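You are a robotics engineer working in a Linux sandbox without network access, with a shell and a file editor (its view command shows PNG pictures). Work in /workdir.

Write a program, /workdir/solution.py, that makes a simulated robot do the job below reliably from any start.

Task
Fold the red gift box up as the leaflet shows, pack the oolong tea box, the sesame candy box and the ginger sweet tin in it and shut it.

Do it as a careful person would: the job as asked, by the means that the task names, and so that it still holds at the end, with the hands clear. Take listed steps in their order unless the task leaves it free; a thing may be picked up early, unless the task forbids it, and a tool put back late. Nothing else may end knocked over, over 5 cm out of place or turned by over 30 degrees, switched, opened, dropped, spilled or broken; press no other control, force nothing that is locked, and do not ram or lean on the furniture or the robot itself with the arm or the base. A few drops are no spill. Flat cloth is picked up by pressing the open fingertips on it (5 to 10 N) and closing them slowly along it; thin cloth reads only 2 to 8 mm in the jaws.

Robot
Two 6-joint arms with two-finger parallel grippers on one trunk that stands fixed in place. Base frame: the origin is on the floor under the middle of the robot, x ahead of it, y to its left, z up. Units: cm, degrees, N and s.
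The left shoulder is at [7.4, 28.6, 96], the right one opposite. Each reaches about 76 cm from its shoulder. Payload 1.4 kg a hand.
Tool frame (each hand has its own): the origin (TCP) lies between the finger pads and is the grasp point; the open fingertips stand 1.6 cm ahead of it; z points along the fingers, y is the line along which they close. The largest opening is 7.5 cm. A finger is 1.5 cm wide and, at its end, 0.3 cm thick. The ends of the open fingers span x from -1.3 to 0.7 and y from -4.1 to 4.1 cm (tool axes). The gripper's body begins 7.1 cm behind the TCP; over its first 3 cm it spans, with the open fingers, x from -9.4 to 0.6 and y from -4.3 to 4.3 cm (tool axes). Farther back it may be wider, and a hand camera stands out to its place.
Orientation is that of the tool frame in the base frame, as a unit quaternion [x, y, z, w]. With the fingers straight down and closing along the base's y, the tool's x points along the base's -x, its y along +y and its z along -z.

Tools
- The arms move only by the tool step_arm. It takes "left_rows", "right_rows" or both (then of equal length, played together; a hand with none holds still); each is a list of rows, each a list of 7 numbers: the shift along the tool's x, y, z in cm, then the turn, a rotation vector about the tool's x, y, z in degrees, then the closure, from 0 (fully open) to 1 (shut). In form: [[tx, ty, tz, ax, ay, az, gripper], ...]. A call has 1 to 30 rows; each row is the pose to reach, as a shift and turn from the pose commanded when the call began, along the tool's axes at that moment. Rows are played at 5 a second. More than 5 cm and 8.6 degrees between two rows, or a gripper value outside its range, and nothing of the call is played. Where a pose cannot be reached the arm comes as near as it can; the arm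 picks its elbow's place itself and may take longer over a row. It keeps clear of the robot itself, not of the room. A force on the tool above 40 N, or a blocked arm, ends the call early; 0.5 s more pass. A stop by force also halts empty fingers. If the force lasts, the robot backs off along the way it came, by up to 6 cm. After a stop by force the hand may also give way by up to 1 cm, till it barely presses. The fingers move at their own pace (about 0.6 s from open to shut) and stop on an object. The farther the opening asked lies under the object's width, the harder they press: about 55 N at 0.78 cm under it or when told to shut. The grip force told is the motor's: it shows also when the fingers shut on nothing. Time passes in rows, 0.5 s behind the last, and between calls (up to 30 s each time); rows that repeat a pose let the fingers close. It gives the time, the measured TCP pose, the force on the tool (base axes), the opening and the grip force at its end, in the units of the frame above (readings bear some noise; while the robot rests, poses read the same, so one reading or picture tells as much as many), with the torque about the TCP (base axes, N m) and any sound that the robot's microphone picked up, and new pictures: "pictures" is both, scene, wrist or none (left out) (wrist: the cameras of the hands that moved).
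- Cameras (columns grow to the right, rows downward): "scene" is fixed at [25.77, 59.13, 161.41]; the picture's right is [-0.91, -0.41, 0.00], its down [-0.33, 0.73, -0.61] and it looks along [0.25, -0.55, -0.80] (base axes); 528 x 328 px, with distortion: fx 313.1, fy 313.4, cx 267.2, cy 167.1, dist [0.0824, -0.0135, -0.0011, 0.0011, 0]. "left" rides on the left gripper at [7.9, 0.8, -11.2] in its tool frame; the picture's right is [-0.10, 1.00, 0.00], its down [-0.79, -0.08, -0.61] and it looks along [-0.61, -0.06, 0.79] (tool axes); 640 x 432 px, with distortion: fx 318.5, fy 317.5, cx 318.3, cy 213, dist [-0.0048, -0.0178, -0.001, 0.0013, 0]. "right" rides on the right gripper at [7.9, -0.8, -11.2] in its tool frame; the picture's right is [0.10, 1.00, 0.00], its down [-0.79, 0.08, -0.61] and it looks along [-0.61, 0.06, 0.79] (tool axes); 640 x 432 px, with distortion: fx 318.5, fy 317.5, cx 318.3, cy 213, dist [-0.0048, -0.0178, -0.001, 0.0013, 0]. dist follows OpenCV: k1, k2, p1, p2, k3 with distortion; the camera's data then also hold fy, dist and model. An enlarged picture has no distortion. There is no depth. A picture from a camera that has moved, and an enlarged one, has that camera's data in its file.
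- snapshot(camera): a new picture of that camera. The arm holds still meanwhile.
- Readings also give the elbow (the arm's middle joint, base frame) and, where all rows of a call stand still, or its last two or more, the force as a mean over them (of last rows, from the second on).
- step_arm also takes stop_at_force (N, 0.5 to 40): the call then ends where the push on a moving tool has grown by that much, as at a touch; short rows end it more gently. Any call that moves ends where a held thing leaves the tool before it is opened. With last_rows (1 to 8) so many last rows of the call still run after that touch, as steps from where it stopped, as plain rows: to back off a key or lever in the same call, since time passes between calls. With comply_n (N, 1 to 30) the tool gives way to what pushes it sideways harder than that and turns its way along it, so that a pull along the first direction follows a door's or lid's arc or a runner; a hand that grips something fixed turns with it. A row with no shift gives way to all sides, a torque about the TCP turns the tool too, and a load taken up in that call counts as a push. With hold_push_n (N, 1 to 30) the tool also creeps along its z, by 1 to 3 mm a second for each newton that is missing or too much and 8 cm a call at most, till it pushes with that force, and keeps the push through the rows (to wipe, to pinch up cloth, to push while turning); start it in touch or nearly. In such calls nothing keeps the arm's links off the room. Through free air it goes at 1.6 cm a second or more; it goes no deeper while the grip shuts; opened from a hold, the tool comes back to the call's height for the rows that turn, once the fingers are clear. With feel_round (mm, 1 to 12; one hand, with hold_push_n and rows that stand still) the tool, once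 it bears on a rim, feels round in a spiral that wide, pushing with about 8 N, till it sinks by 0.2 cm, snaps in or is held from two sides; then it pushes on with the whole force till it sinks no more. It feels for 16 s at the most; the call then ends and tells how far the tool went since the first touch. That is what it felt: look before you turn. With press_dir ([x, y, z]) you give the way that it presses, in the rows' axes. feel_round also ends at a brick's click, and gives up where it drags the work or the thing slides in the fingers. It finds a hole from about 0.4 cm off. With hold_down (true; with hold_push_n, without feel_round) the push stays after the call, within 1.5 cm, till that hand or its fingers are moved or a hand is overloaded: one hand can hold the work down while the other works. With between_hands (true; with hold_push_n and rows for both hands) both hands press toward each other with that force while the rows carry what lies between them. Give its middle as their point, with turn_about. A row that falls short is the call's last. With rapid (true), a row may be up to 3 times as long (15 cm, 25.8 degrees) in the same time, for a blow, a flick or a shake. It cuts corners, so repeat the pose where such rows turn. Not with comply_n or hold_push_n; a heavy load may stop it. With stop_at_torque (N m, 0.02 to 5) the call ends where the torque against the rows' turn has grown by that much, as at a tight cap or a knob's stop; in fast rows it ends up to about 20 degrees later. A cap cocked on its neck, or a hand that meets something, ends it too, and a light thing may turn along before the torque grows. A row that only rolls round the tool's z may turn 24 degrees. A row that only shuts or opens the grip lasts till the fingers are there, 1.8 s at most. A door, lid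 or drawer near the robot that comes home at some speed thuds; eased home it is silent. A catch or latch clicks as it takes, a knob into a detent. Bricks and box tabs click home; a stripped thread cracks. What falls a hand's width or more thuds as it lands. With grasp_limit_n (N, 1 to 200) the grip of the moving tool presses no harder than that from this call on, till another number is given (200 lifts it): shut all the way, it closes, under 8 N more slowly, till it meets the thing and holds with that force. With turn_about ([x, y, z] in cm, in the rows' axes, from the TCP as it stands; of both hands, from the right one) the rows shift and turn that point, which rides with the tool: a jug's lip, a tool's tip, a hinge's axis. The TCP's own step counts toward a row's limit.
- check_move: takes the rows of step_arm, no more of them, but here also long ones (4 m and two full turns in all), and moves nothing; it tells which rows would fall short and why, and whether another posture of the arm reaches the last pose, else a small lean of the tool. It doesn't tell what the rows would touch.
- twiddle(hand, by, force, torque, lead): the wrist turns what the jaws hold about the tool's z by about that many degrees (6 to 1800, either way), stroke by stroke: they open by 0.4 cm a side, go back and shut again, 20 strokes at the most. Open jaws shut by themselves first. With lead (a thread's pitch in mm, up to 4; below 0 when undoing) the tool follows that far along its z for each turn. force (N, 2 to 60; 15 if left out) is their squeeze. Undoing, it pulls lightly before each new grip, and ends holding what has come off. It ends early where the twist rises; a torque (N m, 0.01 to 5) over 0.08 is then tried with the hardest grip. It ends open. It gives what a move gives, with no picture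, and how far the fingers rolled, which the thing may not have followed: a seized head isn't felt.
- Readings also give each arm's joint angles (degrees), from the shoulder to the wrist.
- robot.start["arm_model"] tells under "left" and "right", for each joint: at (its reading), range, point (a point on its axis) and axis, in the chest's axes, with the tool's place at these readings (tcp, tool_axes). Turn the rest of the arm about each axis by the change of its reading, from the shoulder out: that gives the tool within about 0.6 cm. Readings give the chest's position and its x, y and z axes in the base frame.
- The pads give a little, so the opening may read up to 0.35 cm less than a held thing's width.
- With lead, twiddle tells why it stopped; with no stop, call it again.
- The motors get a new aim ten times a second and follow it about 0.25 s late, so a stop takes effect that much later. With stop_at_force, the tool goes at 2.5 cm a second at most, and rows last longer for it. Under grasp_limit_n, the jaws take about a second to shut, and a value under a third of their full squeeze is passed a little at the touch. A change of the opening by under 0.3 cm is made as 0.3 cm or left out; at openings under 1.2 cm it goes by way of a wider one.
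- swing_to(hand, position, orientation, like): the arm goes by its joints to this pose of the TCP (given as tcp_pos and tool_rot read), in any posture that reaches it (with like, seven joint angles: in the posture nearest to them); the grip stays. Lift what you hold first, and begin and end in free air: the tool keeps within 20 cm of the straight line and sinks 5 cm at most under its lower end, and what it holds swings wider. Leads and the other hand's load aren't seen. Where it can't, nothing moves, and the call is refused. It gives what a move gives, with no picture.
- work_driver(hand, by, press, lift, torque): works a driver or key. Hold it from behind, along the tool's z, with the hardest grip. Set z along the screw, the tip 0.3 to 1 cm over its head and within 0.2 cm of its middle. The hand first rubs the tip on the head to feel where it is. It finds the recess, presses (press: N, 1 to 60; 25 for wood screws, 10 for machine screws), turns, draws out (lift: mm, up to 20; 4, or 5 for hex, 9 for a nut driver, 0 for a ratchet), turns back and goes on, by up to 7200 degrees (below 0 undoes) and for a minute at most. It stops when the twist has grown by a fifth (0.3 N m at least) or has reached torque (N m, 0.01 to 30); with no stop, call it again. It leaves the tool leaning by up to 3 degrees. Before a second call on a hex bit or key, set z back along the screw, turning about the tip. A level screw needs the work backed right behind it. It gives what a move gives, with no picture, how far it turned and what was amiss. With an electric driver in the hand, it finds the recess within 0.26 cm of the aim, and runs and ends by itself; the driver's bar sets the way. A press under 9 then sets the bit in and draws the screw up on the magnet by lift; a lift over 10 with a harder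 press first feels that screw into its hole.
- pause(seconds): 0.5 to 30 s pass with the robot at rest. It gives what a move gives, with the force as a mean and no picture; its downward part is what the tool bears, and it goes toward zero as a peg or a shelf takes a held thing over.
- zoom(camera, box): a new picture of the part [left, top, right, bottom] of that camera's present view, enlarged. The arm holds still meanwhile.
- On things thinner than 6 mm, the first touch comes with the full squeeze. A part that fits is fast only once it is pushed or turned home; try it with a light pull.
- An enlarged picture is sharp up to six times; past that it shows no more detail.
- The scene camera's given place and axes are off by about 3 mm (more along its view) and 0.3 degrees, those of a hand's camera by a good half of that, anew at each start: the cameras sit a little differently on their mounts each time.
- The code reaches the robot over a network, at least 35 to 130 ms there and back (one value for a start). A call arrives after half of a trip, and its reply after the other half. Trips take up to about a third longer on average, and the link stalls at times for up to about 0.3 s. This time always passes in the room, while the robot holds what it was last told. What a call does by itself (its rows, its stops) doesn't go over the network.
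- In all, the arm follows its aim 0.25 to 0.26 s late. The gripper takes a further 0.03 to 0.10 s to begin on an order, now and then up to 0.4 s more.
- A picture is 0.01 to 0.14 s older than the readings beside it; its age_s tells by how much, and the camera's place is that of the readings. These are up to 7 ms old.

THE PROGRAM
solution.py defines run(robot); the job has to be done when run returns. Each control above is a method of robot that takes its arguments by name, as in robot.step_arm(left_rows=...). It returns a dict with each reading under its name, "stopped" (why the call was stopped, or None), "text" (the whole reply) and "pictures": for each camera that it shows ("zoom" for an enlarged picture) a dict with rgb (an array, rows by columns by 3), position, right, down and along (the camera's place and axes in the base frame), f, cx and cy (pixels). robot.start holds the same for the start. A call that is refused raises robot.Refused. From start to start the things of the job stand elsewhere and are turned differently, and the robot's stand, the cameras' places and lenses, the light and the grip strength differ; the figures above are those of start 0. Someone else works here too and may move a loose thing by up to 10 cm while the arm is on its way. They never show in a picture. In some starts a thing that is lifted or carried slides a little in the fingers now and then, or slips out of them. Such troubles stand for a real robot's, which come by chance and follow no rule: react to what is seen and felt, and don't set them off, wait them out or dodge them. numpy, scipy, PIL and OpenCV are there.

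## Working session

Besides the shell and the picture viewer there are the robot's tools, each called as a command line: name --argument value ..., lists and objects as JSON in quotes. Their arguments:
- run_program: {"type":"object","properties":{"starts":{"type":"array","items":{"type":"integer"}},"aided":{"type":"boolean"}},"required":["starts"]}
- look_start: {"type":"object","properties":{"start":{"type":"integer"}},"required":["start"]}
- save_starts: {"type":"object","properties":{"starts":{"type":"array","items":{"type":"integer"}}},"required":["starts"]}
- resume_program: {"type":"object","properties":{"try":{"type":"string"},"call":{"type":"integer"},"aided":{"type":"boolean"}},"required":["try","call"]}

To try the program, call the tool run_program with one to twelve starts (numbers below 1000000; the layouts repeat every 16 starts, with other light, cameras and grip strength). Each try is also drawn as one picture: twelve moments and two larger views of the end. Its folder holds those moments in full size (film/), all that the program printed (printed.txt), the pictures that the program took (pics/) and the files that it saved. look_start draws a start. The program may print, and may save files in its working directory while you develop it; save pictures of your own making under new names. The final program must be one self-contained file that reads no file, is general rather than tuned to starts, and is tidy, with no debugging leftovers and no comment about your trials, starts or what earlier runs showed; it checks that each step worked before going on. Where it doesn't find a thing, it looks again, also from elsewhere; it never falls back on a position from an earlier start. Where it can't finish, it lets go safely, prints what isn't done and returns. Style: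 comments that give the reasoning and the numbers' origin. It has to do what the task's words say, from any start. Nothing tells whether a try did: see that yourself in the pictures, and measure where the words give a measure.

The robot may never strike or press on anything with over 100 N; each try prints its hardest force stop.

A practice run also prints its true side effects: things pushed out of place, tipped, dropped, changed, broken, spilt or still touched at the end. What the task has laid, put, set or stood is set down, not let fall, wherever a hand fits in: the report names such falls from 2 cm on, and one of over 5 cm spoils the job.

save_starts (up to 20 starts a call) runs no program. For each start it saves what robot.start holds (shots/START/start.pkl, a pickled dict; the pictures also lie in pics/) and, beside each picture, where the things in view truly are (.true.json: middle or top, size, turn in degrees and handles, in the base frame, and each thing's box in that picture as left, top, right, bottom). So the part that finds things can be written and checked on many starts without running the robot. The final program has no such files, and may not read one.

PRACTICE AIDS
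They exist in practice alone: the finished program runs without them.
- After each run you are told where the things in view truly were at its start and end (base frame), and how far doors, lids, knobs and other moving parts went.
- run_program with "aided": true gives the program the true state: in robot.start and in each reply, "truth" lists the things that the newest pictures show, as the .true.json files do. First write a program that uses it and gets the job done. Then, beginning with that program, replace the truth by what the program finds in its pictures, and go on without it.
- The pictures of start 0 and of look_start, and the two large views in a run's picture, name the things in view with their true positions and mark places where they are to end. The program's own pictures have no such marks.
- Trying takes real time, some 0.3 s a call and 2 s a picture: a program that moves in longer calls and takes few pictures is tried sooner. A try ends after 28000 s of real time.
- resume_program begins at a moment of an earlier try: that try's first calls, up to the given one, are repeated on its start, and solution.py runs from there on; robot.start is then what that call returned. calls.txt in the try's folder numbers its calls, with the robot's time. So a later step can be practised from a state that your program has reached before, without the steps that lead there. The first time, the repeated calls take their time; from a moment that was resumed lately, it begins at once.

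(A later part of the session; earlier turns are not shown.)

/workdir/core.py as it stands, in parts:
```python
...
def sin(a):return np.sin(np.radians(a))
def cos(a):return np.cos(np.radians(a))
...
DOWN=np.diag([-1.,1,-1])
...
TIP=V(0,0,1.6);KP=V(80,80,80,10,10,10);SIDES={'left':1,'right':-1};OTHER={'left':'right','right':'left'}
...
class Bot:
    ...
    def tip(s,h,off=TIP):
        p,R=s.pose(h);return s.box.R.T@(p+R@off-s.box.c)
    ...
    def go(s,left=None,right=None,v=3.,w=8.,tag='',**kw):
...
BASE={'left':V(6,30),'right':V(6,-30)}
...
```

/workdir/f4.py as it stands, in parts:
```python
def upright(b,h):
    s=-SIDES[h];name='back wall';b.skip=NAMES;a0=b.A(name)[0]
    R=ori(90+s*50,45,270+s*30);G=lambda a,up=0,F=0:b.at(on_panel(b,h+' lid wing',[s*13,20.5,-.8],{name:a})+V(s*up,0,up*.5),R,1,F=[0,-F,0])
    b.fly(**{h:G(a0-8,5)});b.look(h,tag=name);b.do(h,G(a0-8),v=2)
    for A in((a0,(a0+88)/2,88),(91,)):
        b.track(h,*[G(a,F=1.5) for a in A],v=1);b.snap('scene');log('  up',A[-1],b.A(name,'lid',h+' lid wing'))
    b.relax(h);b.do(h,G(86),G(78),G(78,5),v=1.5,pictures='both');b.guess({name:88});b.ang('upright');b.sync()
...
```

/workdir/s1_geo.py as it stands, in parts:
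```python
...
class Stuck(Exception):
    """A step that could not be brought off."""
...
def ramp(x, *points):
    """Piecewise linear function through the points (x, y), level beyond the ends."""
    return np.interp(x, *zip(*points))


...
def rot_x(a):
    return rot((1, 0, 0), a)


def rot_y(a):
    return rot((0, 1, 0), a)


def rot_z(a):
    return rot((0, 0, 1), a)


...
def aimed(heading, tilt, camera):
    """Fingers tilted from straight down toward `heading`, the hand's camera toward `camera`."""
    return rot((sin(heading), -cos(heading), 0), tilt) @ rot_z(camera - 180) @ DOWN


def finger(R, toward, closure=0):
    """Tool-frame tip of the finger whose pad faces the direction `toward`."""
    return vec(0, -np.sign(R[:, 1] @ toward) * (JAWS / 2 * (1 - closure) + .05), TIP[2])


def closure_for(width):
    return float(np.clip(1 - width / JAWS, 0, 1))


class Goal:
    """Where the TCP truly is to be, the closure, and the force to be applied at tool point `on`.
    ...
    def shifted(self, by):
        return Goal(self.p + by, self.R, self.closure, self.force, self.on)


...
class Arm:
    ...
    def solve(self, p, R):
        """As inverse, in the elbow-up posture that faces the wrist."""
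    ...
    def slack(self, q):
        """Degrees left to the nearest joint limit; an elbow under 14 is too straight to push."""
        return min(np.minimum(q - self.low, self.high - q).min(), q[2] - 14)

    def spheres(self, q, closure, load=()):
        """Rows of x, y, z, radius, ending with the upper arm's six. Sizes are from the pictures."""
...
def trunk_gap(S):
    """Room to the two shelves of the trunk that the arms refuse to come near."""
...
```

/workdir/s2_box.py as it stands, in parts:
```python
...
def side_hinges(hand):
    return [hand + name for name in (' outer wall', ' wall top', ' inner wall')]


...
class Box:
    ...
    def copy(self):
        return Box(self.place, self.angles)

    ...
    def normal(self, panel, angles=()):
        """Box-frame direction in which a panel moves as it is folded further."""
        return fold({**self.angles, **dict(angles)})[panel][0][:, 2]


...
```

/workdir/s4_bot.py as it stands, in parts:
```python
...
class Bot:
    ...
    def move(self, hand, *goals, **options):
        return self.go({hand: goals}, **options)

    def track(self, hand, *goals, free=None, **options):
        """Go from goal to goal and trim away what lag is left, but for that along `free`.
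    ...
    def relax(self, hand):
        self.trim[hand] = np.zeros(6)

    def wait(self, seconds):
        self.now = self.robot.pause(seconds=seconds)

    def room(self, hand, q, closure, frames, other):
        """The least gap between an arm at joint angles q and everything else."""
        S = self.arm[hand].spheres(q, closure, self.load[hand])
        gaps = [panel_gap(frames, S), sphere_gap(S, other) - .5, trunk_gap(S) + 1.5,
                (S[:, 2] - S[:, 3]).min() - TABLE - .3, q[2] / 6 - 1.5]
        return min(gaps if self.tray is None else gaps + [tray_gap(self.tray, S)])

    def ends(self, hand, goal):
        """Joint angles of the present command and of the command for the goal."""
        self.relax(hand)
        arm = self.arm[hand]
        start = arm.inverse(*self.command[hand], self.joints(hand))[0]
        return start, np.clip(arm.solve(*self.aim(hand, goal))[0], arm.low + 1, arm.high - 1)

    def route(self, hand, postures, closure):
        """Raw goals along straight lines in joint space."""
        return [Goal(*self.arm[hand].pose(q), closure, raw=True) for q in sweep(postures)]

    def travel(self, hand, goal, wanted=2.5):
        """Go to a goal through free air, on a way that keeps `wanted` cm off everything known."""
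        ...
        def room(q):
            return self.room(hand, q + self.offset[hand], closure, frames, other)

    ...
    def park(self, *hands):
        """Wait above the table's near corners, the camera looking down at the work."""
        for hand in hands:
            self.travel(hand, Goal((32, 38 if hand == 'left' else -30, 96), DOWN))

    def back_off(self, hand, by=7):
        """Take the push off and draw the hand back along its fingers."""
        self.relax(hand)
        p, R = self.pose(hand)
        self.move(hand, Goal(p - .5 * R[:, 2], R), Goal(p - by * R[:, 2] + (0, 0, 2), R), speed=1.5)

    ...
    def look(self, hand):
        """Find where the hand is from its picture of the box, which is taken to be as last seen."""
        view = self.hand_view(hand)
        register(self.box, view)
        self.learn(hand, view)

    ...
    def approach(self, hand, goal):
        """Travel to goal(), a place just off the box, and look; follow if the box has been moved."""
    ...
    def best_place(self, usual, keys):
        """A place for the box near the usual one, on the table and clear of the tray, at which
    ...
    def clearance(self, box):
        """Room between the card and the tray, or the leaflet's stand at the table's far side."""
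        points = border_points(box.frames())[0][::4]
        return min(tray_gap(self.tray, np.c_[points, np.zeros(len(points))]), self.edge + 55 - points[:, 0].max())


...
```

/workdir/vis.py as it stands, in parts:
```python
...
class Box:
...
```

```bash
cd /workdir; cat > s5_fold.py <<'E'

# ------------------------------------------------------------------------ moving the box about

def way_to(b, goal, holder_gap=lambda place: 9):
    """Places by which the box gets to the goal; to turn it may have to draw away from the tray."""
    start = b.box.place

    def gap(place):
        return min(b.clearance(Box(place, b.box.angles)), holder_gap(place))

    def tightest(way):
        legs = zip([start] + way, way)
        return min(gap(p) for a, c in legs for p in np.linspace(a, c, int(np.abs((c - a) / (3, 3, 8)).max()) + 2))

    enough = min(2.5, gap(start), gap(goal)) - .3
    ways = [[goal]]
    for dy in (0, 3, 6, 9, 12):
        for x in (start[0], goal[0], goal[0] + 2, goal[0] - 4):
            y = max(start[1], goal[1]) + dy
            ways.append([vec(x, y, start[2]), vec(x, y, goal[2]), goal])
    gaps = []
    for way in ways:
        gaps.append(tightest(way))
        if gaps[-1] >= enough:
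            break
    return ways[np.argmax(gaps)]


def drag_goal(hand, xy, height, force=None):
    """A shut hand over a point of the table, tilted outward as far as the reach needs."""
    x, y = xy - BASE[hand]
    heading = np.degrees(np.arctan2(y, x))
    R = aimed(heading, ramp(np.hypot(x, y), (36, 0), (61, 35)), heading + 180)
    return Goal(vec(*xy, TABLE + 2 * HALF_CARD + height) - R @ TIP, R, 1, force)


def drag_tracks(b, goal):
    """For each hand the track of a spot of the blank, for as much of the way as both can reach."""
    spots = np.array([(x, y) for x in range(-22, 23, 2) for y in range(-11, 30, 2)
                      if abs(x) < 8.5 or abs(y) < 4.5 and abs(x) > 11
                      or abs(x) < 14.5 and (8 < abs(y) < 12 or 18 < y < 22)])
    start, off_middle = b.box.place, .02 * np.abs(spots).sum(1)
    for share in (1, .7, .5, .35, .2):
        way = (goal - start) * share
        places = np.linspace(start, start + way, int(max(abs(way[2]) / 5, np.hypot(*way[:2]) / 2)) + 2)
        tracks = np.array([spots @ rot_z(p[2])[:2, :2].T + p[:2] for p in places])
        far = {h: np.linalg.norm(tracks - BASE[h], axis=2).max(0) for h in END}
        on_table = tracks[..., 0].min(0) > max(28, b.edge + 2)
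        apart = (tracks[:, :, None, 1] - tracks[:, None, :, 1]).min(0)
        strain = {h: np.where(on_table & (far[h] < 56), np.maximum(far[h] - 42, 0) + off_middle, np.inf) for h in END}
        cost = strain['left'][:, None] + strain['right'] + np.where(apart > 17, np.maximum(26 - apart, 0), np.inf)
        if np.isfinite(cost.min()):
            left, right = np.unravel_index(cost.argmin(), cost.shape)
            return {'left': tracks[:, left], 'right': tracks[:, right]}
    raise Stuck('the blank lies out of reach')


def drag(b, goal):
    """Slide and turn the flat blank with a fingertip of each hand pressed on it with 6 N."""
    tracks = drag_tracks(b, goal)

    def both(spot, *levels):
        return {h: [drag_goal(h, tracks[h][spot], z, vec(0, 0, -press)) for z, press in levels] for h in END}

    def pulled(h, i):
        step = tracks[h][i] - tracks[h][i - 1]      # the table's friction takes about 0.45 of the press
        return drag_goal(h, tracks[h][i], .2, vec(*2.7 * step / max(np.linalg.norm(step), .3), -6))

    b.go({h: b.route(h, b.ends(h, over[0]), 1) for h, over in both(0, (4, 0)).items()})
    b.go(both(0, (.2, 0), (.2, 6)), speed=1.5)
    b.go({h: [pulled(h, i) for i in range(1, len(tracks[h]))] for h in END}, speed=4)
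    b.go(both(-1, (.2, 3), (1, 0), (8, 0)))


def lay_out(b):
    """Bring the blank before the robot with its lid to the left, so that each hand has a wall."""
    survey(b)
    goal = b.best_place((45, 13, 0), long_wall_keys(b))
    for _ in range(16):
        if np.abs((goal - b.box.place) / (1.2, 1.2, 3.5)).max() < 1:
            break
        way = way_to(b, goal)
        aim = next((p for p in way if np.abs((p - b.box.place) / (2.5, 2.5, 9)).max() > 1), goal)
        drag(b, aim)
        find_blank(b)
    if np.abs((goal - b.box.place) / (3, 3, 9)).max() > 1:
        raise Stuck('the blank does not follow the fingers')
    b.park('left', 'right')


class Grip:
    """One hand's pinch on the front wall, by which the box is carried and held down."""

    def __init__(self, b, hand, wide):
        self.b, self.hand, self.wide = b, hand, wide
        self.angle = min(90, b.angle('front wall'))
        b.approach(hand, lambda: Grip.pose(b.box, hand, wide, self.angle, 12, .4))
        self.box = b.box.copy()
        b.move(hand, self.at(self.angle, 9, .4), self.at(self.angle, closure=.4), speed=2)
        b.move(hand, self.at(self.angle), self.at(self.angle), grasp_limit_n=45)

    @staticmethod
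    def pose(box, hand, wide, angle=90, radius=4.8, closure=1, press=0, lift=0):
        """The hand leans toward its own end of the box; `wide` leaves the room over the box free."""
        s = END[hand]
        x, lean = (4.5, 47) if wide else (6.5, 34) if hand == 'left' else (5.5, 25)
        R = box.R @ rot_x(90 - angle) @ rot_y(s * lean) @ aimed(0, 0, 90 - 90 * s)
        place = vec(s * x, -DEPTH - radius * cos(angle), HALF_CARD + lift + radius * sin(angle))
        return Goal(box.origin + box.R @ place, R, closure, vec(0, 0, -press) if press else None)

    def at(self, *how, **more):
        return Grip.pose(self.box, self.hand, self.wide, *how, **more)

    def holds(self):
        """Card between the pads reads 0.2 cm, and the box has to be where the hand took it."""
        slip = (self.b.box.place - self.box.place) / (2, 2, 7)
        return .08 < self.b.width(self.hand) < .8 and np.abs(slip).max() < 1

    def carry(self, goal):
        b, arm = self.b, self.b.arm[self.hand]

        def holder_gap(place):
            pose = Grip.pose(Box(place), self.hand, self.wide, self.angle)
            q, miss = arm.solve(pose.p, pose.R)
            return min(arm.slack(q) / 3 - 2 * miss, trunk_gap(arm.spheres(q, 1)) + 1.5)

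        slip, goals = self.box.place - b.box.place, []
        for place in way_to(b, goal, holder_gap):
            start = self.box.place
            for self.box.place in np.linspace(start, place + slip, int(np.abs((place - start) / (2, 2, 5)).max()) + 2)[1:]:
                goals.append(self.at(self.angle, lift=.15))
        b.relax(self.hand)
        b.move(self.hand, *goals, speed=1.5, turn=4)
        b.box.place = np.array(goal, float)

    def press(self, angle, force=13):
        """Hold the box down, with the front wall at this angle."""
        self.b.move(self.hand, self.at(angle, press=force), speed=1)
        self.angle = self.b.box.angles['front wall'] = angle

    def stand(self):
        """Bring the front wall exactly upright."""
        self.b.track(self.hand, self.at(max(self.angle, 86), press=5), self.at(90, press=5), speed=1)
        self.press(90, 14)

    def release(self):
        b, hand = self.b, self.hand
        b.track(hand, self.at(max(self.angle, 86), press=5), self.at(89, press=5), speed=1)
        b.relax(hand)
        b.move(hand, self.at(89))
        b.move(hand, self.at(89, closure=.4), self.at(89, closure=.4))
        b.move(hand, self.at(87, 12, .4), speed=2)


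def let_go(b):
    if b.grip:
        grip, b.grip = b.grip, None
        grip.release()
        b.park(grip.hand)


def hold(b, hand, place=None, angle=90.5, wide=False):
    """Have the box held down by this hand, at the given place or where it is."""
    if b.grip and (b.grip.hand, b.grip.wide) != (hand, wide):
        let_go(b)
    for _ in range(4):
        b.grip = b.grip or Grip(b, hand, wide)
        if b.grip.holds():
            far = place is not None and np.abs((place - b.box.place) / (1, 1, 3)).max() > 1
            if far:
                b.grip.carry(place)
            b.grip.press(angle)
            b.see(moved=3 if far else 1)
            if b.grip.holds():
                return
        let_go(b)
        b.see(hand, guess={'front wall': (88, 8)}, moved=5)
    raise Stuck('the front wall slips out of the fingers')


# -------------------------------------------------------------------- the front and back walls

LINE = -5       # X at which the hands lift these walls: holder and lifter in line, or the blank turns


def attempt(b, hand, action, *arguments):
    """Do one try of something; if the hand is stopped by force, draw it back and tell so."""
    try:
        return action(b, *arguments)
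    except Bumped:
        b.back_off(hand)
        b.see(hand, moved=3)
        return False


def lift_front(b):
    """Give the front wall a first bend, so that a fingertip can get under it.

    Nothing slides under flat card. So the inner pad of an open finger is pressed against the cut
    edge and takes it up by friction, while the left hand holds the floor down.
    """
    holder, ahead = aimed(280, 40, 180), vec(0, 1, 0)
    b.travel('left', b.at((LINE, 6, 6), holder, 1))
    b.approach('right', lambda: b.at((LINE, -14, 6), aimed(90, 6, 180), 0))
    b.look('left')
    b.move('left', b.at((LINE, 3.5, 2), holder), b.at((LINE, 3.5, .3), holder), speed=2)
    b.move('left', b.at((LINE, 3.5, .3), holder, force=(0, -3, -22)), speed=1)

    def pad(y, z, force=None, closure=0):
        return b.at((LINE, y, z), R, closure, finger(R, ahead, closure), force)

    def pad_now():
        return b.tip('right', finger(R, ahead))

    # Each try leaves a little more set; a steeper hand then gets further under the edge.
    for tilt, push, down in ((8, 12, 6), (15, 12, 6), (28, 10, 4), (28, 9, 4)):
        R = aimed(90, tilt, 180)
        b.move('right', pad(-15, 2), pad(-14.2, .1), pad(-14.2, .1, (0, 0, -3)), speed=1)
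        b.look('right')
        z0 = pad_now()[2]
        b.move('right', pad(-13.2, z0, (0, 5, -3)), pad(-13.2, z0, (0, push + 2, -down)), speed=.6)
        b.look('right')
        y0 = pad_now()[1]
        for arc in ((0, 3, 6, 9, 12), (15, 18), (21,), (24,), (27,), (30,), (35,), (42,), (49,), (56,)):
            b.move('right', *[pad(y0 + 6.8 - 6.8 * cos(a), z0 + 6.8 * sin(a),
                                  rot_x(-a) @ (0, push * min(1, (70 - a) / 40), min(5, a / 3))) for a in arc], speed=.3)
            if pad_now()[2] > 3.8 or pad_now()[1] > y0 + 3:
                break
        if pad_now()[2] > 3.7 and pad_now()[1] < y0 + 3.5:
            break
        b.move('right', pad(-15, pad_now()[2]), pad(-16, 3), speed=1)
    R = aimed(90, 30, 180)
    b.move('right', pad(-11.5, 3.5, (0, 4, 1)), pad(-9.5, 3.8, (0, 5, 1)), speed=1)
    b.move('right', pad(-13, 2.5), pad(-18, 2.5), pad(-17, 2, closure=1), pad(-17, 1.5, closure=1), speed=1)
    b.move('left', b.at((LINE, 3.5, .4), holder), b.at((LINE, 5, 3), holder), speed=1.5)
    b.see('right', guess={'front wall': (14, 10)})


def on_wall(b, wall, angle, push=0, drag_down=0, radius=5.4):
    """A shut fingertip on the outer face of the front or the back wall."""
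    if wall == 'front wall':
        s, x, R = -1, -3, aimed(72, ramp(angle, (30, 48), (70, 35)), 190)
    else:
        s, x, R = 1, LINE, rot_y(-10) @ aimed(280, ramp(angle, (60, 58), (90, 45), (125, 30)), 190)
    force = (0, -s * (push * sin(angle) * (1 if push < 8 else .8) + drag_down * cos(angle)),
             push * cos(angle) - drag_down * sin(angle))
    return b.at(b.box.point(wall, (x, s * (DEPTH + radius), -.45), {wall: angle}), R, 1, force=force)


def overfold_wall(b, hand, wall, target):
    """Press a wall down to the target. From 134 on its flat ears bear on the side walls and have
    to be bent back, which takes 17 to 29 N."""
    ears = [f'{side} {wall.split()[0]} ear' for side in END]

    def measure():
        b.see(hand, guess={wall: (max(b.angle(wall), 143), 6), **dict.fromkeys(ears, (-22, 12))})
        return b.angle(wall)

    b.relax(hand)
    for push in range(17, 32, 3):
        b.move(hand, on_wall(b, wall, target - 2, push), speed=1)
        b.wait(1)
        if measure() >= target - .5:
            break
    b.wait(10)
    if measure() >= target + 2:
        b.move(hand, on_wall(b, wall, target - 2, push - 4), speed=1)
    b.wait(20)
    b.move(hand, on_wall(b, wall, target - 4, 6), *[on_wall(b, wall, a) for a in np.arange(target - 8, 70, -10)], speed=1.5)
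    return {wall: (88, 12), **dict.fromkeys(ears, (-20, 10))}


def fold_front(b, target):
    wall, holder, start = 'front wall', aimed(277, 48, 180), b.angle('front wall')
    b.travel('left', b.at((-3, 5.5, 2.5), holder, 1))
    b.look('left')
    b.move('left', b.at((-3, 5.5, .3), holder), b.at((-3, 5.5, .3), holder, force=(0, -3, -18)), speed=1.5)
    before = max(8, start - 15)
    b.travel('right', on_wall(b, wall, before, radius=9), wanted=.8)
    b.look('right')
    b.move('right', on_wall(b, wall, before, radius=5.8))
    b.track('right', *[on_wall(b, wall, a, 6) for a in np.arange(start, 138, 12)], speed=1.5)
    guess = overfold_wall(b, 'right', wall, target)
    b.move('right', on_wall(b, wall, 60, radius=12))
    b.move('left', b.at((-3, 5.5, .5), holder), b.at((-3, 12, 6), holder), speed=2)
    b.see('right', guess=guess, moved=2)


def front_wall(b):
    target = 146
    for _ in range(5):
        if b.angle('front wall') < 7:
            attempt(b, 'right', lift_front)
        if b.angle('front wall') >= 7:
            attempt(b, 'right', fold_front, target)
        if b.angle('front wall') >= 80:
            return
        target += 3 * (b.angle('front wall') > 60)
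    raise Stuck('the front wall does not stay up')


FLOOR_HOLDER = rot_y(-18) @ aimed(90, 27, 180)      # the right hand, reaching over the front wall
BACKSTOP = aimed(88, 52, 180)


def hold_floor(b):
    b.approach('right', lambda: b.at((LINE, -3, 11), FLOOR_HOLDER, 1))
    b.move('right', *[b.at((LINE, y, z), FLOOR_HOLDER) for y, z in ((0, 7), (.4, 2), (.2, .3))], speed=2)
    b.move('right', b.at((LINE, .2, .3), FLOOR_HOLDER, force=(0, 2, -20)), speed=1)


def leave_floor(b):
    b.move('right', *[b.at((LINE, y, z), FLOOR_HOLDER) for y, z in ((.2, .6), (-.8, 5), (-3, 10))], speed=2)


def lift_lid(b, push):
    """Take the far edge of the tuck flap up by friction, as with the front wall."""
    R, back = aimed(270, 10, 180), vec(0, -1, 0)
    point = finger(R, back)

    def pad(y, z, force=None):
        return b.at((LINE, y, z), R, 0, point, force)

    def on_edge(a, force):
        give = min(1, a / 16)       # the two outer creases give a little under the pull
        edge = b.box.point('tuck flap', (0, 32, -HALF_CARD), {'back wall': a, 'lid': 13 * give, 'tuck flap': 4 * give})
        inward = (vec(0, DEPTH, 0) - edge) / np.linalg.norm(vec(0, DEPTH, 0) - edge)
        turned = rot_y(-.6 * min(a, 25)) @ aimed(270, ramp(a, (0, 10), (20, 18)), 180)
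        return b.at(edge + inward * min(a / 100, .2) + (LINE, 0, z0), turned, 0, point,
                    force * inward + min(1.5, a / 4) * vec(0, -sin(a), cos(a)))

    b.travel('left', pad(30, 10))
    b.look('left')
    b.move('left', pad(33.2, 2), pad(33, .1), pad(33, .1, (0, 0, -3)), speed=1.5)
    b.look('left')
    z0 = b.tip('left', point)[2]
    b.move('left', pad(32, z0, (0, -4, -3)), pad(32, z0, (0, -1 - push, -3)), speed=.6)
    b.look('left')
    b.move('left', *[on_edge(a, push) for a in (0, 1, 2, 3, 5)], speed=.4)
    b.move('left', *[on_edge(a, push) for a in (8, 12, 16, 20, 24)], speed=1)
    b.wait(2)
    b.move('left', on_edge(16, 2), on_edge(8, 1), pad(35, 3), speed=1.5)
    b.see('left', guess={'back wall': (0, 2), 'lid': (7, 5), 'tuck flap': (1, 2)})


def on_page(b, angle, radius, closure=1, pull=0, lift=0):
    """The left hand's pinch on the tuck flap, in polar terms about the back wall's crease."""
    R = rot_x(max(angle + 4, 34) - 90) @ rot_y(-ramp(angle, (5, 35), (80, 30))) @ DOWN
    return b.at(vec(-4, DEPTH + radius * cos(angle), HALF_CARD + radius * sin(angle)), R, closure, np.zeros(3),
                rot_x(angle) @ (0, pull, lift))


def turn_page(b):
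    """Turn back wall, lid and tuck flap over like a page; a pull keeps the outer creases straight."""
    R = b.box.R.T @ on_page(b, 0, 0).R
    _, y, z = b.box.point('tuck flap', (0, 30, 0)) - (0, DEPTH, HALF_CARD)
    start, radius = max(12, np.degrees(np.arctan2(z, y))), np.hypot(y, z) + .7

    def under(y, z):
        return b.at((-3.4, y, z), R, .3, finger(R, (0, -1, 0), .3))

    if start < 15:
        edge = b.box.point('tuck flap', (0, 32, 0))[1]
        b.travel('left', under(edge + 2.5, 2), wanted=1)
        b.look('left')
        b.track('left', under(edge + 1.5, .8), under(edge - 2.2, .8), speed=1.5)
    else:
        b.approach('left', lambda: on_page(b, start, radius + 6, .3))
    b.move('left', on_page(b, start - 1, radius, .3), speed=1)
    b.move('left', *[on_page(b, start, radius, closure) for closure in (.6, 1, 1)], grasp_limit_n=40)
    if b.width('left') > .08:
        radius = np.hypot(*b.tip('left', np.zeros(3))[1:] - (DEPTH, HALF_CARD))
        for a in (16, 22, 28, 34, 40, 46, 56, 68, 80, 92, 100, 105):
            if a > start:
                pull = ramp(a, (16, 3), (22, 7), (46, 7), (70, 3))
                b.track('left', on_page(b, a, radius, 1, pull, 1.5), speed=2, free=vec(0, cos(a), sin(a)))
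        b.wait(20)
        b.relax('left')
        b.move('left', *[on_page(b, a, radius, 1, 1) for a in (95, 80, 68, 60)], speed=2)
        start = 60
    b.relax('left')
    b.move('left', on_page(b, start, radius, .3), on_page(b, start - 2, 31, .3), speed=2)
    if start == 60:
        b.see('left', guess={'back wall': (50, 20), 'lid': (9, 5), 'tuck flap': (4, 4)})
    else:
        b.see('left', guess={name: (b.angle(name), 5) for name in ('back wall', 'lid')})


def fold_back(b, target):
    """The right fingertip stands on the table before the front wall, to keep the box from sliding."""
    wall, start = 'back wall', b.angle('back wall')

    def outside(angle, by):
        return on_wall(b, wall, angle).shifted(b.box.R @ by)

    b.travel('left', outside(start - 14, (-2, 6, 3)))
    b.approach('right', lambda: b.at((LINE, -10, 3), BACKSTOP, 1))
    b.look('left')
    b.track('right', b.at((LINE, -8, 1.5), BACKSTOP), b.at((LINE, -7.3, .6), BACKSTOP), speed=1.5)
    b.move('right', b.at((LINE, -7.2, 0), BACKSTOP, force=(0, 1, -14)), speed=1)
    b.move('left', on_wall(b, wall, start - 14), speed=2)
    angles = [*np.arange(start, 80, 8), *[a for a in (88, 100, 112, 124, 134) if a > start]]
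    b.track('left', *[on_wall(b, wall, a, ramp(a - start, (0, 2), (35, 6)), min(ramp(a - start, (0, 2), (35, 7)), ramp(a, (85, 7), (130, 3))))
                      for a in angles], speed=1.5)
    guess = overfold_wall(b, 'left', wall, target)
    b.move('left', outside(70, (0, 6, 5)))
    b.relax('right')
    b.move('right', b.at((LINE, -7.5, .6), BACKSTOP), b.at((LINE, -12, 6), BACKSTOP))
    b.see('left', guess={**guess, 'lid': (10, 4)}, moved=2)


def back_wall(b):
    """It has to stay at 87 or more, or its ears will stand up in the way of the side walls' tops."""
    hold_floor(b)
    for push in (6, 7, 8, 6, 7):
        if b.box.point('tuck flap', (0, 32, 0))[2] < 1.4:
            attempt(b, 'left', lift_lid, push)
        if b.box.point('tuck flap', (0, 32, 0))[2] >= 1.4:
            attempt(b, 'left', turn_page)
        if b.angle('back wall') >= 35:
            break
    else:
        raise Stuck('the lid cannot be lifted')
    leave_floor(b)
    target = 149
    for _ in range(4):
        attempt(b, 'left', fold_back, target)
        if b.angle('back wall') >= 86:
            break
        target += 3 * (b.angle('back wall') > 70)
    b.park('right', 'left')
    if b.angle('back wall') < 80:
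        raise Stuck('the back wall does not stay up')


def long_wall_keys(b):
    low = aimed(90, 30, 180)
    return [('right', b.at((LINE, -18, 2), low, 0, finger(low, (0, 1, 0)))),
            ('right', on_wall(b, 'front wall', 8, radius=9)), ('right', on_wall(b, 'front wall', 148)),
            ('right', b.at((LINE, .2, .3), FLOOR_HOLDER, 1)), ('right', b.at((LINE, -10, 3), BACKSTOP, 1)),
            ('left', b.at((-3, 5.5, .3), aimed(277, 48, 180), 1)), ('left', on_page(b, 105, 24)),
            ('left', b.at((LINE, 37, 2), aimed(270, 10, 180), 0))]


# ---------------------------------------------------------------------------- ears and lid wings

def fold_flap(b, hand, flap, touch, entry, parents):
    """Push a flap round to 150 with a shut fingertip and hold it, till it stays at 90 by itself.

    touch(angle, push, back) is the fingertip on the flap, entry(angle) the way to it from outside.
    """
    def measure(angle, spread):
        b.see(hand, guess={flap: (angle, spread), **{name: (b.angle(name), 4) for name in parents}})
        return b.angle(flap)

    def stroke(b, target):
        start, aim = b.angle(flap), 148
        b.approach(hand, lambda: entry(start)[0])
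        b.move(hand, *entry(start)[1:], speed=2)
        b.track(hand, *[touch(a, 1, 0) for a in np.arange(aim, start - 8, -11)[::-1]], speed=1.5)
        reached = measure(140, 30)
        for _ in range(3):
            if not 100 < reached < target:
                break
            aim += min(15, target + 2 - reached)
            b.track(hand, touch(aim, 1, 0), speed=1)
            reached = measure(reached + 5, 8)
        b.relax(hand)
        if reached > 100:
            b.wait(25)
            b.move(hand, *[touch(a, 0, 0) for a in (*np.arange(aim - 12, 60, -12), 60)], speed=1.5)
            aim = 60
        b.move(hand, touch(aim, 0, 7))
        measure(88 if reached > 100 else reached, 15)
        return reached > 100

    target = 149
    for _ in range(5):
        if b.angle(flap) >= 86.5:
            return
        target += 3 * attempt(b, hand, stroke, target)
    if b.angle(flap) < 85:
        raise Stuck(f'the {flap} does not stay folded')


def on_ear(b, hand, which, angle, push=0, back=0, radius=None):
    """The back ear is pushed with the hand low and its finger plates turned down, under the wing."""
    s, name = END[hand], f'{hand} {which} ear'
    if which == 'front':
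        R = aimed(90 + s * ramp(angle, (20, 55), (100, 80 if s > 0 else 64)), 34, 270 + 70 * s)
        radius, y = radius or ramp(angle, (20, 5), (70, 4.5)), -DEPTH - 4.2
    else:
        R = aimed(90 + s * ramp(angle, (30, 73), (80, 48), (143, 20)), ramp(angle, (-20, 54), (15, 62), (143, 60)),
                  270 - s * ramp(angle, (0, 5), (45, 30)))
        # Drawing the tip toward the crease on the way keeps the wall from tipping inward.
        radius = radius or ramp(angle, (0, 4.6), (35, 4.9), (90, 3.6), (125, 4.4))
        y = DEPTH + ramp(angle, (70, 3), (120, 4))
    place = b.box.point(name, (s * (10 + radius), y, -.6), {name: angle}) - back * R[:, 2]
    return b.at(place, R, 1, force=2 * push * b.box.normal(name, {name: angle}))


def fold_ears(b, hand):
    """The back ear goes first: the folded front ear would be in the hand's way."""
    def back(angle, *how, **more):
        return on_ear(b, hand, 'back', angle, *how, **more)

    def front(angle, *how, **more):
        return on_ear(b, hand, 'front', angle, *how, **more)

    fold_flap(b, hand, hand + ' back ear', back,
              lambda a: [back(a - 18, radius=8.5), back(a - 24, radius=7), back(a - 28)], ['back wall'])
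    fold_flap(b, hand, hand + ' front ear', front,
              lambda a: [front(a - 15, back=6), front(a - 19, back=3), front(a - 20)], [])


def on_wing(b, hand, angle, push=0, back=0, radius=None, lid=None):
    """The lid gives as the wing is pushed: first forward, then back."""
    s, name = END[hand], hand + ' lid wing'
    R = aimed(90 + s * ramp(angle, (0, 88 if s > 0 else 76), (50, 72), (100, 40)), 65, 270 - s * ramp(angle, (60, 0), (90, 30)))
    lid = b.angle('lid') if lid is None else lid
    angles = {name: angle, 'lid': lid + ramp(angle, (0, 0), (20, 5), (80, 0), (150, -8))}
    radius = radius or ramp(angle, (0, 4.7), (50, 3.9), (100, 4), (140, 4.3))
    place = b.box.point(name, (s * (9.18 + radius), 18.1, -.6), angles) - back * R[:, 2]
    return b.at(place, R, 1, force=3 * push * b.box.normal(name, angles))


def fold_wing(b, hand):
    def wing(angle, *how, **more):
        return on_wing(b, hand, angle, *how, lid=lid, **more)

    keys = [(hand, on_wing(b, hand, a, radius=r)) for a, r in ((-10, 8.5), (60, 4), (150, 4))]
    keys += [(h, Grip.pose(b.box, h, True)) for h in END]
    hold(b, OTHER[hand], b.best_place((42.5, 12, -91), keys), wide=True)
    lid = b.angle('lid')
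    fold_flap(b, hand, hand + ' lid wing', wing,
              lambda a: [wing(a - 10, radius=8.5), wing(a - 14, radius=7), wing(a - 20)], ['lid'])
    b.park(hand)


# ----------------------------------------------------------------------------------- side walls

def lift_side(b, hand, push):
    """Take the inner wall's edge up by friction and bend it to 98, of which about 45 stay."""
    s = END[hand]
    R = aimed(90 + 90 * s, 10, 270)
    point = finger(R, (-s, 0, 0))

    def pad(x, z, inward=0, up=0):
        return b.at((s * x, -2, z), R, 0, point, (-s * inward, 0, up))

    def on_edge(a, force):
        inward = vec(-s * cos(a), 0, -sin(a))
        turned = rot_x(min(a / 2, 24)) @ aimed(90 + 90 * s, ramp(a, (0, 10), (50, 15), (95, 0)), 270)
        return b.at(vec(s * 17.45, -2, z0) - ramp(a, (45, 7), (85, 6.2)) * inward, turned, 0, point,
                    force * inward + min(3, a / 5) * vec(-s * sin(a), 0, cos(a)))

    b.approach(hand, lambda: pad(26, 7))
    b.move(hand, pad(25.8, 2), pad(25.6, .1), pad(25.6, .1, 0, -3), speed=1.5)
    b.look(hand)
    z0 = b.tip(hand, point)[2]
    b.move(hand, pad(24.55, z0, 4, -3), pad(24.55, z0, push, -3), speed=.6)
    b.look(hand)
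    b.move(hand, *[on_edge(a, push) for a in (0, 2, 4, 7, 10, 15)], speed=.4)
    for a in (20, 25, 30, 35, 40, 45, 52, 59, 66, 74, 82, 90, 98):
        b.track(hand, on_edge(a, ramp(a, (45, push - 1), (80, 2))), speed=.6, free=a < 70 or None)
    b.wait(8)
    b.relax(hand)
    b.move(hand, on_edge(80, 0), on_edge(60, 0), pad(25, 6), pad(26, 9), speed=1.5)
    b.see(hand, guess=dict(zip(side_hinges(hand), ((0, 2), (10, 3), (35, 20)))))


def stand_back_wall(b, hand):
    """Folding the ears has pushed the back wall outward; push it upright again by the lid's wing."""
    s, start = END[hand], b.angle('back wall')
    R = aimed(90 + s * 50, 45, 270 + s * 30)

    def behind(angle, away=0, push=0):
        place = b.box.point(hand + ' lid wing', (s * 13, 20.5, -.8), {'back wall': angle})
        return b.at(place + (s * away, 0, away / 2), R, 1, force=(0, -push, 0))

    b.approach(hand, lambda: behind(start - 8, 5))
    b.move(hand, behind(start - 8), speed=2)
    b.track(hand, *[behind(a, push=1.5) for a in (start, (start + 88) / 2, 88, 91)], speed=1)
    b.relax(hand)
    b.move(hand, behind(86), behind(78), behind(78, 5), speed=1.5)
    b.see(hand, guess={'back wall': (88, 4), 'lid': (b.angle('lid'), 3)})


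def on_side(b, hand, outer, top, inner, radius=4.1, closure=1, back=0):
    """The outer finger's pad on the outer face of the inner wall."""
    s, hinges, turned = END[hand], side_hinges(hand), outer + top + inner
    tilt = ramp(turned, (35, 58), (75, 50), (105, 35), (140, 20), (175, 0), (230, -5))
    R = rot_x(ramp(turned, (40, 15), (140, 33), (240, 38))) @ aimed(90 + 90 * s, tilt, 270)
    flat = (s * (17.8 + radius), ramp(turned, (150, -2), (240, -.5)), -.25 - back)
    place = np.maximum(b.box.point(hinges[2], flat, zip(hinges, (outer, top, inner))), (-99, -99, .7))
    return b.at(place, R, closure, finger(R, (s, 0, 0), closure))


def roll_side(b, hand):
    """Raise the outer wall and roll the inner wall over the ears into the box.

    The inner wall is folded first, so that its far corner passes under the lid's wing.
    """
    hinges = side_hinges(hand)
    start = [b.angle(name) for name in hinges]

    def side(*how, **more):
        return on_side(b, hand, *how, **more)

    b.approach(hand, lambda: side(*start, 8, back=3))
    b.track(hand, side(*start, 6, back=2.2), side(*start, 4.2, back=1.2), side(*start, back=-.05), speed=1.5)
    way = [(2, 5, 52), (5, 7, 64), (9, 9, 76), (15, 10, 86), (26, 10, 90), (38, 10, 91)]
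    way = [angles for angles in way if sum(angles) > sum(start) + 8] + [(50, 10, 92)]
    b.track(hand, *[side(*angles) for angles in way], speed=1.5)
    b.move(hand, *[side(50, 10, 92, closure=c) for c in (.8, .6, .4, .2, 0)], speed=1)
    b.track(hand, *[side(*angles, closure=0) for angles in ((62, 10, 92), (74, 10, 92), (86, 10, 94))], speed=1.5)
    b.see(hand, guess=dict(zip(hinges, ((88, 25), (15, 5), (90, 15)))))
    if b.angle(hinges[0]) < 60:
        return False
    if b.grip.angle < 90:
        b.grip.stand()
    b.track(hand, *[side(90, 11, inner, closure=0) for inner in (104, 116, 128, 136)], speed=.7, turn=4)
    return True


def on_hem(b, hand, x, y, z, lean, width, press=0):
    """Jaws astride the side wall, leaning so far that the root of the fingers bears on its top."""
    goal = b.at((END[hand] * x, y, z), rot_x(lean) @ aimed(0, 0, 270), closure_for(width), force=(0, 0, -press))
    goal.on = vec(.6, 0, -6)
    return goal


def click_side(b, hand):
    """Squeeze the doubled wall together and press it down till its tabs click into the floor."""
    heard = ''
    for width, outside, y, z, lean in ((5.5, 12.5, .5, 3.7, 42), (3.6, 10.6, 1.8, 3.7, 47), (2.2, 10.6, 2.6, 3.5, 50)):
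        b.track(hand, *[on_hem(b, hand, outside - width / 2, y, z, lean, width)] * 2, speed=.7, grasp_limit_n=40)
    b.relax(hand)
    for _ in range(4):      # a harder squeeze would clamp the inner wall to the ears
        heard += b.move(hand, *[on_hem(b, hand, 9.9, 2.6, 3.3, 50, 0)] * 8, grasp_limit_n=9)
        if b.width(hand) < 1.1:
            break
    for press, width in ((15, 0), (22, 0), (27, 0), (27, 1.25), (31, 1.25), (35, 1.25)):
        seated = 'click' in heard       # one more push after the click takes the top down flat
        try:
            heard += b.move(hand, *[on_hem(b, hand, 9.9, 2.6, 2, 50, 1.25 if seated else width, press)] * 8, speed=1)
        except Bumped as stop:
            heard += str(stop)
            break
        if seated:
            break
    b.move(hand, on_hem(b, hand, 10, 2.6, 2.5, 50, b.width(hand)), speed=.7)
    b.move(hand, *[on_hem(b, hand, 10, 2.6, 3, 50, 3.5)] * 3, grasp_limit_n=40)
    b.move(hand, on_hem(b, hand, 10, -4, 12, 40, 3.5))
    return 'click' in heard


def side_keys(b, hand):
    s = END[hand]
    R = aimed(90 + 90 * s, 10, 270)
    goals = [on_ear(b, hand, 'back', -40, radius=8.5), on_ear(b, hand, 'back', 150), on_ear(b, hand, 'front', 150),
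             b.at((s * 26, -2, 1), R, 0, finger(R, (-s, 0, 0))), on_side(b, hand, 0, 10, 35, 8, back=3),
             on_side(b, hand, 90, 11, 120, closure=0), on_hem(b, hand, 9.9, 2.6, 2, 50, 1)]
    return [(hand, goal) for goal in goals] + [(h, Grip.pose(b.box, h, False)) for h in END if h != hand]


RIGHT_PLACE = (44, 22, -88)     # the box's right end and flat side wall lie before the right arm
LEFT_PLACE = (44.5, 12.5, -90)


def end_ears(b, hand):
    """While the first ears are folded the front wall leans outward, to give the hand room."""
    usual, angle = (RIGHT_PLACE, 81) if hand == 'right' else (LEFT_PLACE, 90.5)
    place = b.best_place(usual, side_keys(b, hand))
    if b.grip:
        hold(b, b.grip.hand, place)
    hold(b, OTHER[hand], place, angle)
    fold_ears(b, hand)


def end_wall(b, hand):
    hinges = side_hinges(hand)
    if hand == 'right':
        b.grip.press(85)
    for push in (9, 10, 11, 9):
        if b.angle(*hinges) < 24:
            attempt(b, hand, lift_side, hand, push)
        if b.angle(*hinges) < 24:
            continue
        if hand == 'right' and b.angle('back wall') < 87.5:
            attempt(b, hand, stand_back_wall, hand)
        if attempt(b, hand, roll_side, hand) and attempt(b, hand, click_side, hand):
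            b.box.angles.update(dict.fromkeys(hinges + [hand + ' front ear', hand + ' back ear', 'back wall'], 90.))
            b.park(hand)
            return
        b.back_off(hand)
        b.see(hand, guess=dict(zip(hinges, ((35, 25), (22, 10), (65, 15)))))
    raise Stuck(f'the tabs of the {hand} wall do not click in')


# -------------------------------------------------------------------------------------- the lid

def on_tuck(b, lid, tuck, radius=4.1, closure=1):
    """The left hand's pinch on the tuck flap; `lid` is the lid's angle to the table."""
    flat = (-4 - .7 * (radius - 4.1), TUCK_CREASE + radius, 0)
    place = b.box.point('tuck flap', flat, {'lid': lid - b.angle('back wall'), 'tuck flap': tuck})
    return b.at(place, rot_x(lid + tuck - 90) @ rot_y(-35) @ DOWN, closure, np.zeros(3))


def twist_tuck(b):
    lid, tuck = b.angle('back wall', 'lid'), b.angle('tuck flap')
    b.approach('left', lambda: on_tuck(b, lid, tuck, 11, .4))
    b.track('left', on_tuck(b, lid, tuck, 8.5, .4), on_tuck(b, lid, tuck, 4.1, .4), speed=2)
    b.move('left', *[on_tuck(b, lid, tuck)] * 2, grasp_limit_n=45)
    if b.width('left') > .08:
        way = ((94, 15), (89, 27), (84, 40), (78, 53), (72, 66), (66, 79), (61, 90), (56, 101))
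        b.track('left', *[on_tuck(b, *angles) for angles in way if angles[1] > tuck + 5], speed=1.5)
        b.wait(25)
        b.relax('left')
        lid, tuck = 77, 58
        b.move('left', on_tuck(b, 64, 82), on_tuck(b, 72, 66), on_tuck(b, lid, tuck), speed=1.5)
    b.move('left', *[on_tuck(b, lid, tuck, closure=.55)] * 2)
    b.move('left', on_tuck(b, lid, tuck, 10, .55), speed=2)
    b.see('left', guess={'lid': (lid - b.angle('back wall'), 8), 'tuck flap': (tuck, 15)})


def fold_tuck(b):
    """Fold the tuck flap while bending the lid back, which opens the box for packing. The flap is
    left springy (about 58): its push on the front wall is what will keep the lid shut."""
    hold(b, 'right', wide=True)
    for _ in range(4):
        attempt(b, 'left', twist_tuck)
        if b.angle('tuck flap') > 45 and b.angle('lid') < -4:
            b.park('left')
            return
    raise Stuck('the tuck flap does not stay folded')


def astride(b, lid, tuck, force=(0, 0), width=JAWS, back=0):
    """The left hand astride the tuck's crease, its front finger 3.7 cm down the flap's outer face."""
    R = rot_x(ramp(lid + tuck, (137, 17), (180, 6), (195, 0), (215, -9), (276, 48))) @ rot_y(-27) @ DOWN
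    angles, closure = {'lid': lid - b.angle('back wall'), 'tuck flap': tuck}, closure_for(width)
    place = b.box.point('tuck flap', (0, TUCK_CREASE + 3.7, -.2 - back), angles)
    return b.at(place, R, closure, finger(R, (0, 1, 0), closure), (0, *force))


def on_lid(b, lid, press, tilt, width=JAWS, back=0):
    """The left hand's rear finger on the lid, near the tuck's crease."""
    R, closure = rot_x(tilt) @ rot_y(-27) @ DOWN, closure_for(width)
    place = b.box.point('lid', (0, 23, -.2 - back), {'lid': lid - b.angle('back wall')})
    return b.at(place, R, closure, finger(R, (0, -1, 0), closure), (0, 0, -press))


def close_lid(b):
    """The flap only passes behind the front wall when it is folded beyond 105. So lid and flap are
    held as a V between the fingers, which also leaves no net push that would slide the box."""
    def pushing(lid, tuck, push, width=JAWS):
        return astride(b, lid, tuck, (-push * sin(lid + tuck), push * cos(lid + tuck)), width)

    lid, tuck = b.angle('back wall', 'lid'), b.angle('tuck flap')
    gain = ramp(lid, (80, 1), (130, 0))     # a lid that leans forward already has no room to follow
    b.approach('left', lambda: astride(b, lid, tuck, back=3))
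    b.move('left', astride(b, lid, tuck, back=1), speed=2)
    way = zip((0, 1, 2, 5, 8, 10), (*np.linspace(tuck, 94, 4), 101, 106), (1, 3, 4, 5, 6, 6))
    b.track('left', *[pushing(lid + gain * more, t, push) for more, t, push in way], speed=1)
    b.move('left', *[pushing(lid + gain * 10, 106, 6, width) for width in (6.8, 6.1, 5.4, 4.7)], speed=1)
    way = ((13, 108, 4.4), (17, 112, 4.1), (21, 115, 4.1))
    b.track('left', *[astride(b, lid + gain * more, t, (1, -6), width) for more, t, width in way], speed=1)
    way = [*np.arange(142, lid + gain * 21 + 2, -6)[::-1], 147]
    b.track('left', *[astride(b, a, 115, (0, ramp(a, (100, -6), (150, -4))), 4.1) for a in way], speed=1)
    b.see('left', guess={'lid': (50, 15), 'tuck flap': (122, 20)}, moved=2)
    if b.angle('tuck flap') > 104:
        b.track('left', *[astride(b, a, 115, (0, -4), 4.1) for a in (152, 156, 159)], speed=1)
        # Turning the hand upright about the rear fingertip lets the flap spring against the wall.
        b.move('left', *[on_lid(b, 160, 5, *how) for how in ((42, 4.4), (35, 4.9), (29, 5.8), (22, JAWS))], speed=1)
        way = ((164, 6), (169, 7), (174, 8), (179, 9), (181, 14))
        b.track('left', *[on_lid(b, a, press, ramp(a, (160, 22), (180, 10))) for a, press in way], speed=1, free=True)
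        b.wait(30)      # the lid's crease sets while it is held down
        b.relax('left')
        b.move('left', *[on_lid(b, 178, 0, 10, back=back) for back in (0, 2, 8)], speed=1)
    else:
        p, R = b.pose('left')
        b.move('left', *[Goal(p, R, 0)] * 3)
        b.back_off('left', 10)
    b.see('left', guess={'lid': (88, 30), 'tuck flap': (90, 20)}, moved=2)


def shut(b):
    keys = [('left', astride(b, *angles, back=back)) for *angles, back in ((79, 58, 3), (100, 115, 0), (159, 115, 0))]
    place = b.best_place((41, 11, -92), keys + [(h, Grip.pose(b.box, h, True)) for h in ('left',)])
    hold(b, 'left', place, wide=True)
    let_go(b)
    for _ in range(4):
        attempt(b, 'left', close_lid)
        if b.angle('lid') > 83:
            b.park('left')
            return
    raise Stuck('the lid does not stay shut')

E
```

```text
(no output)
```

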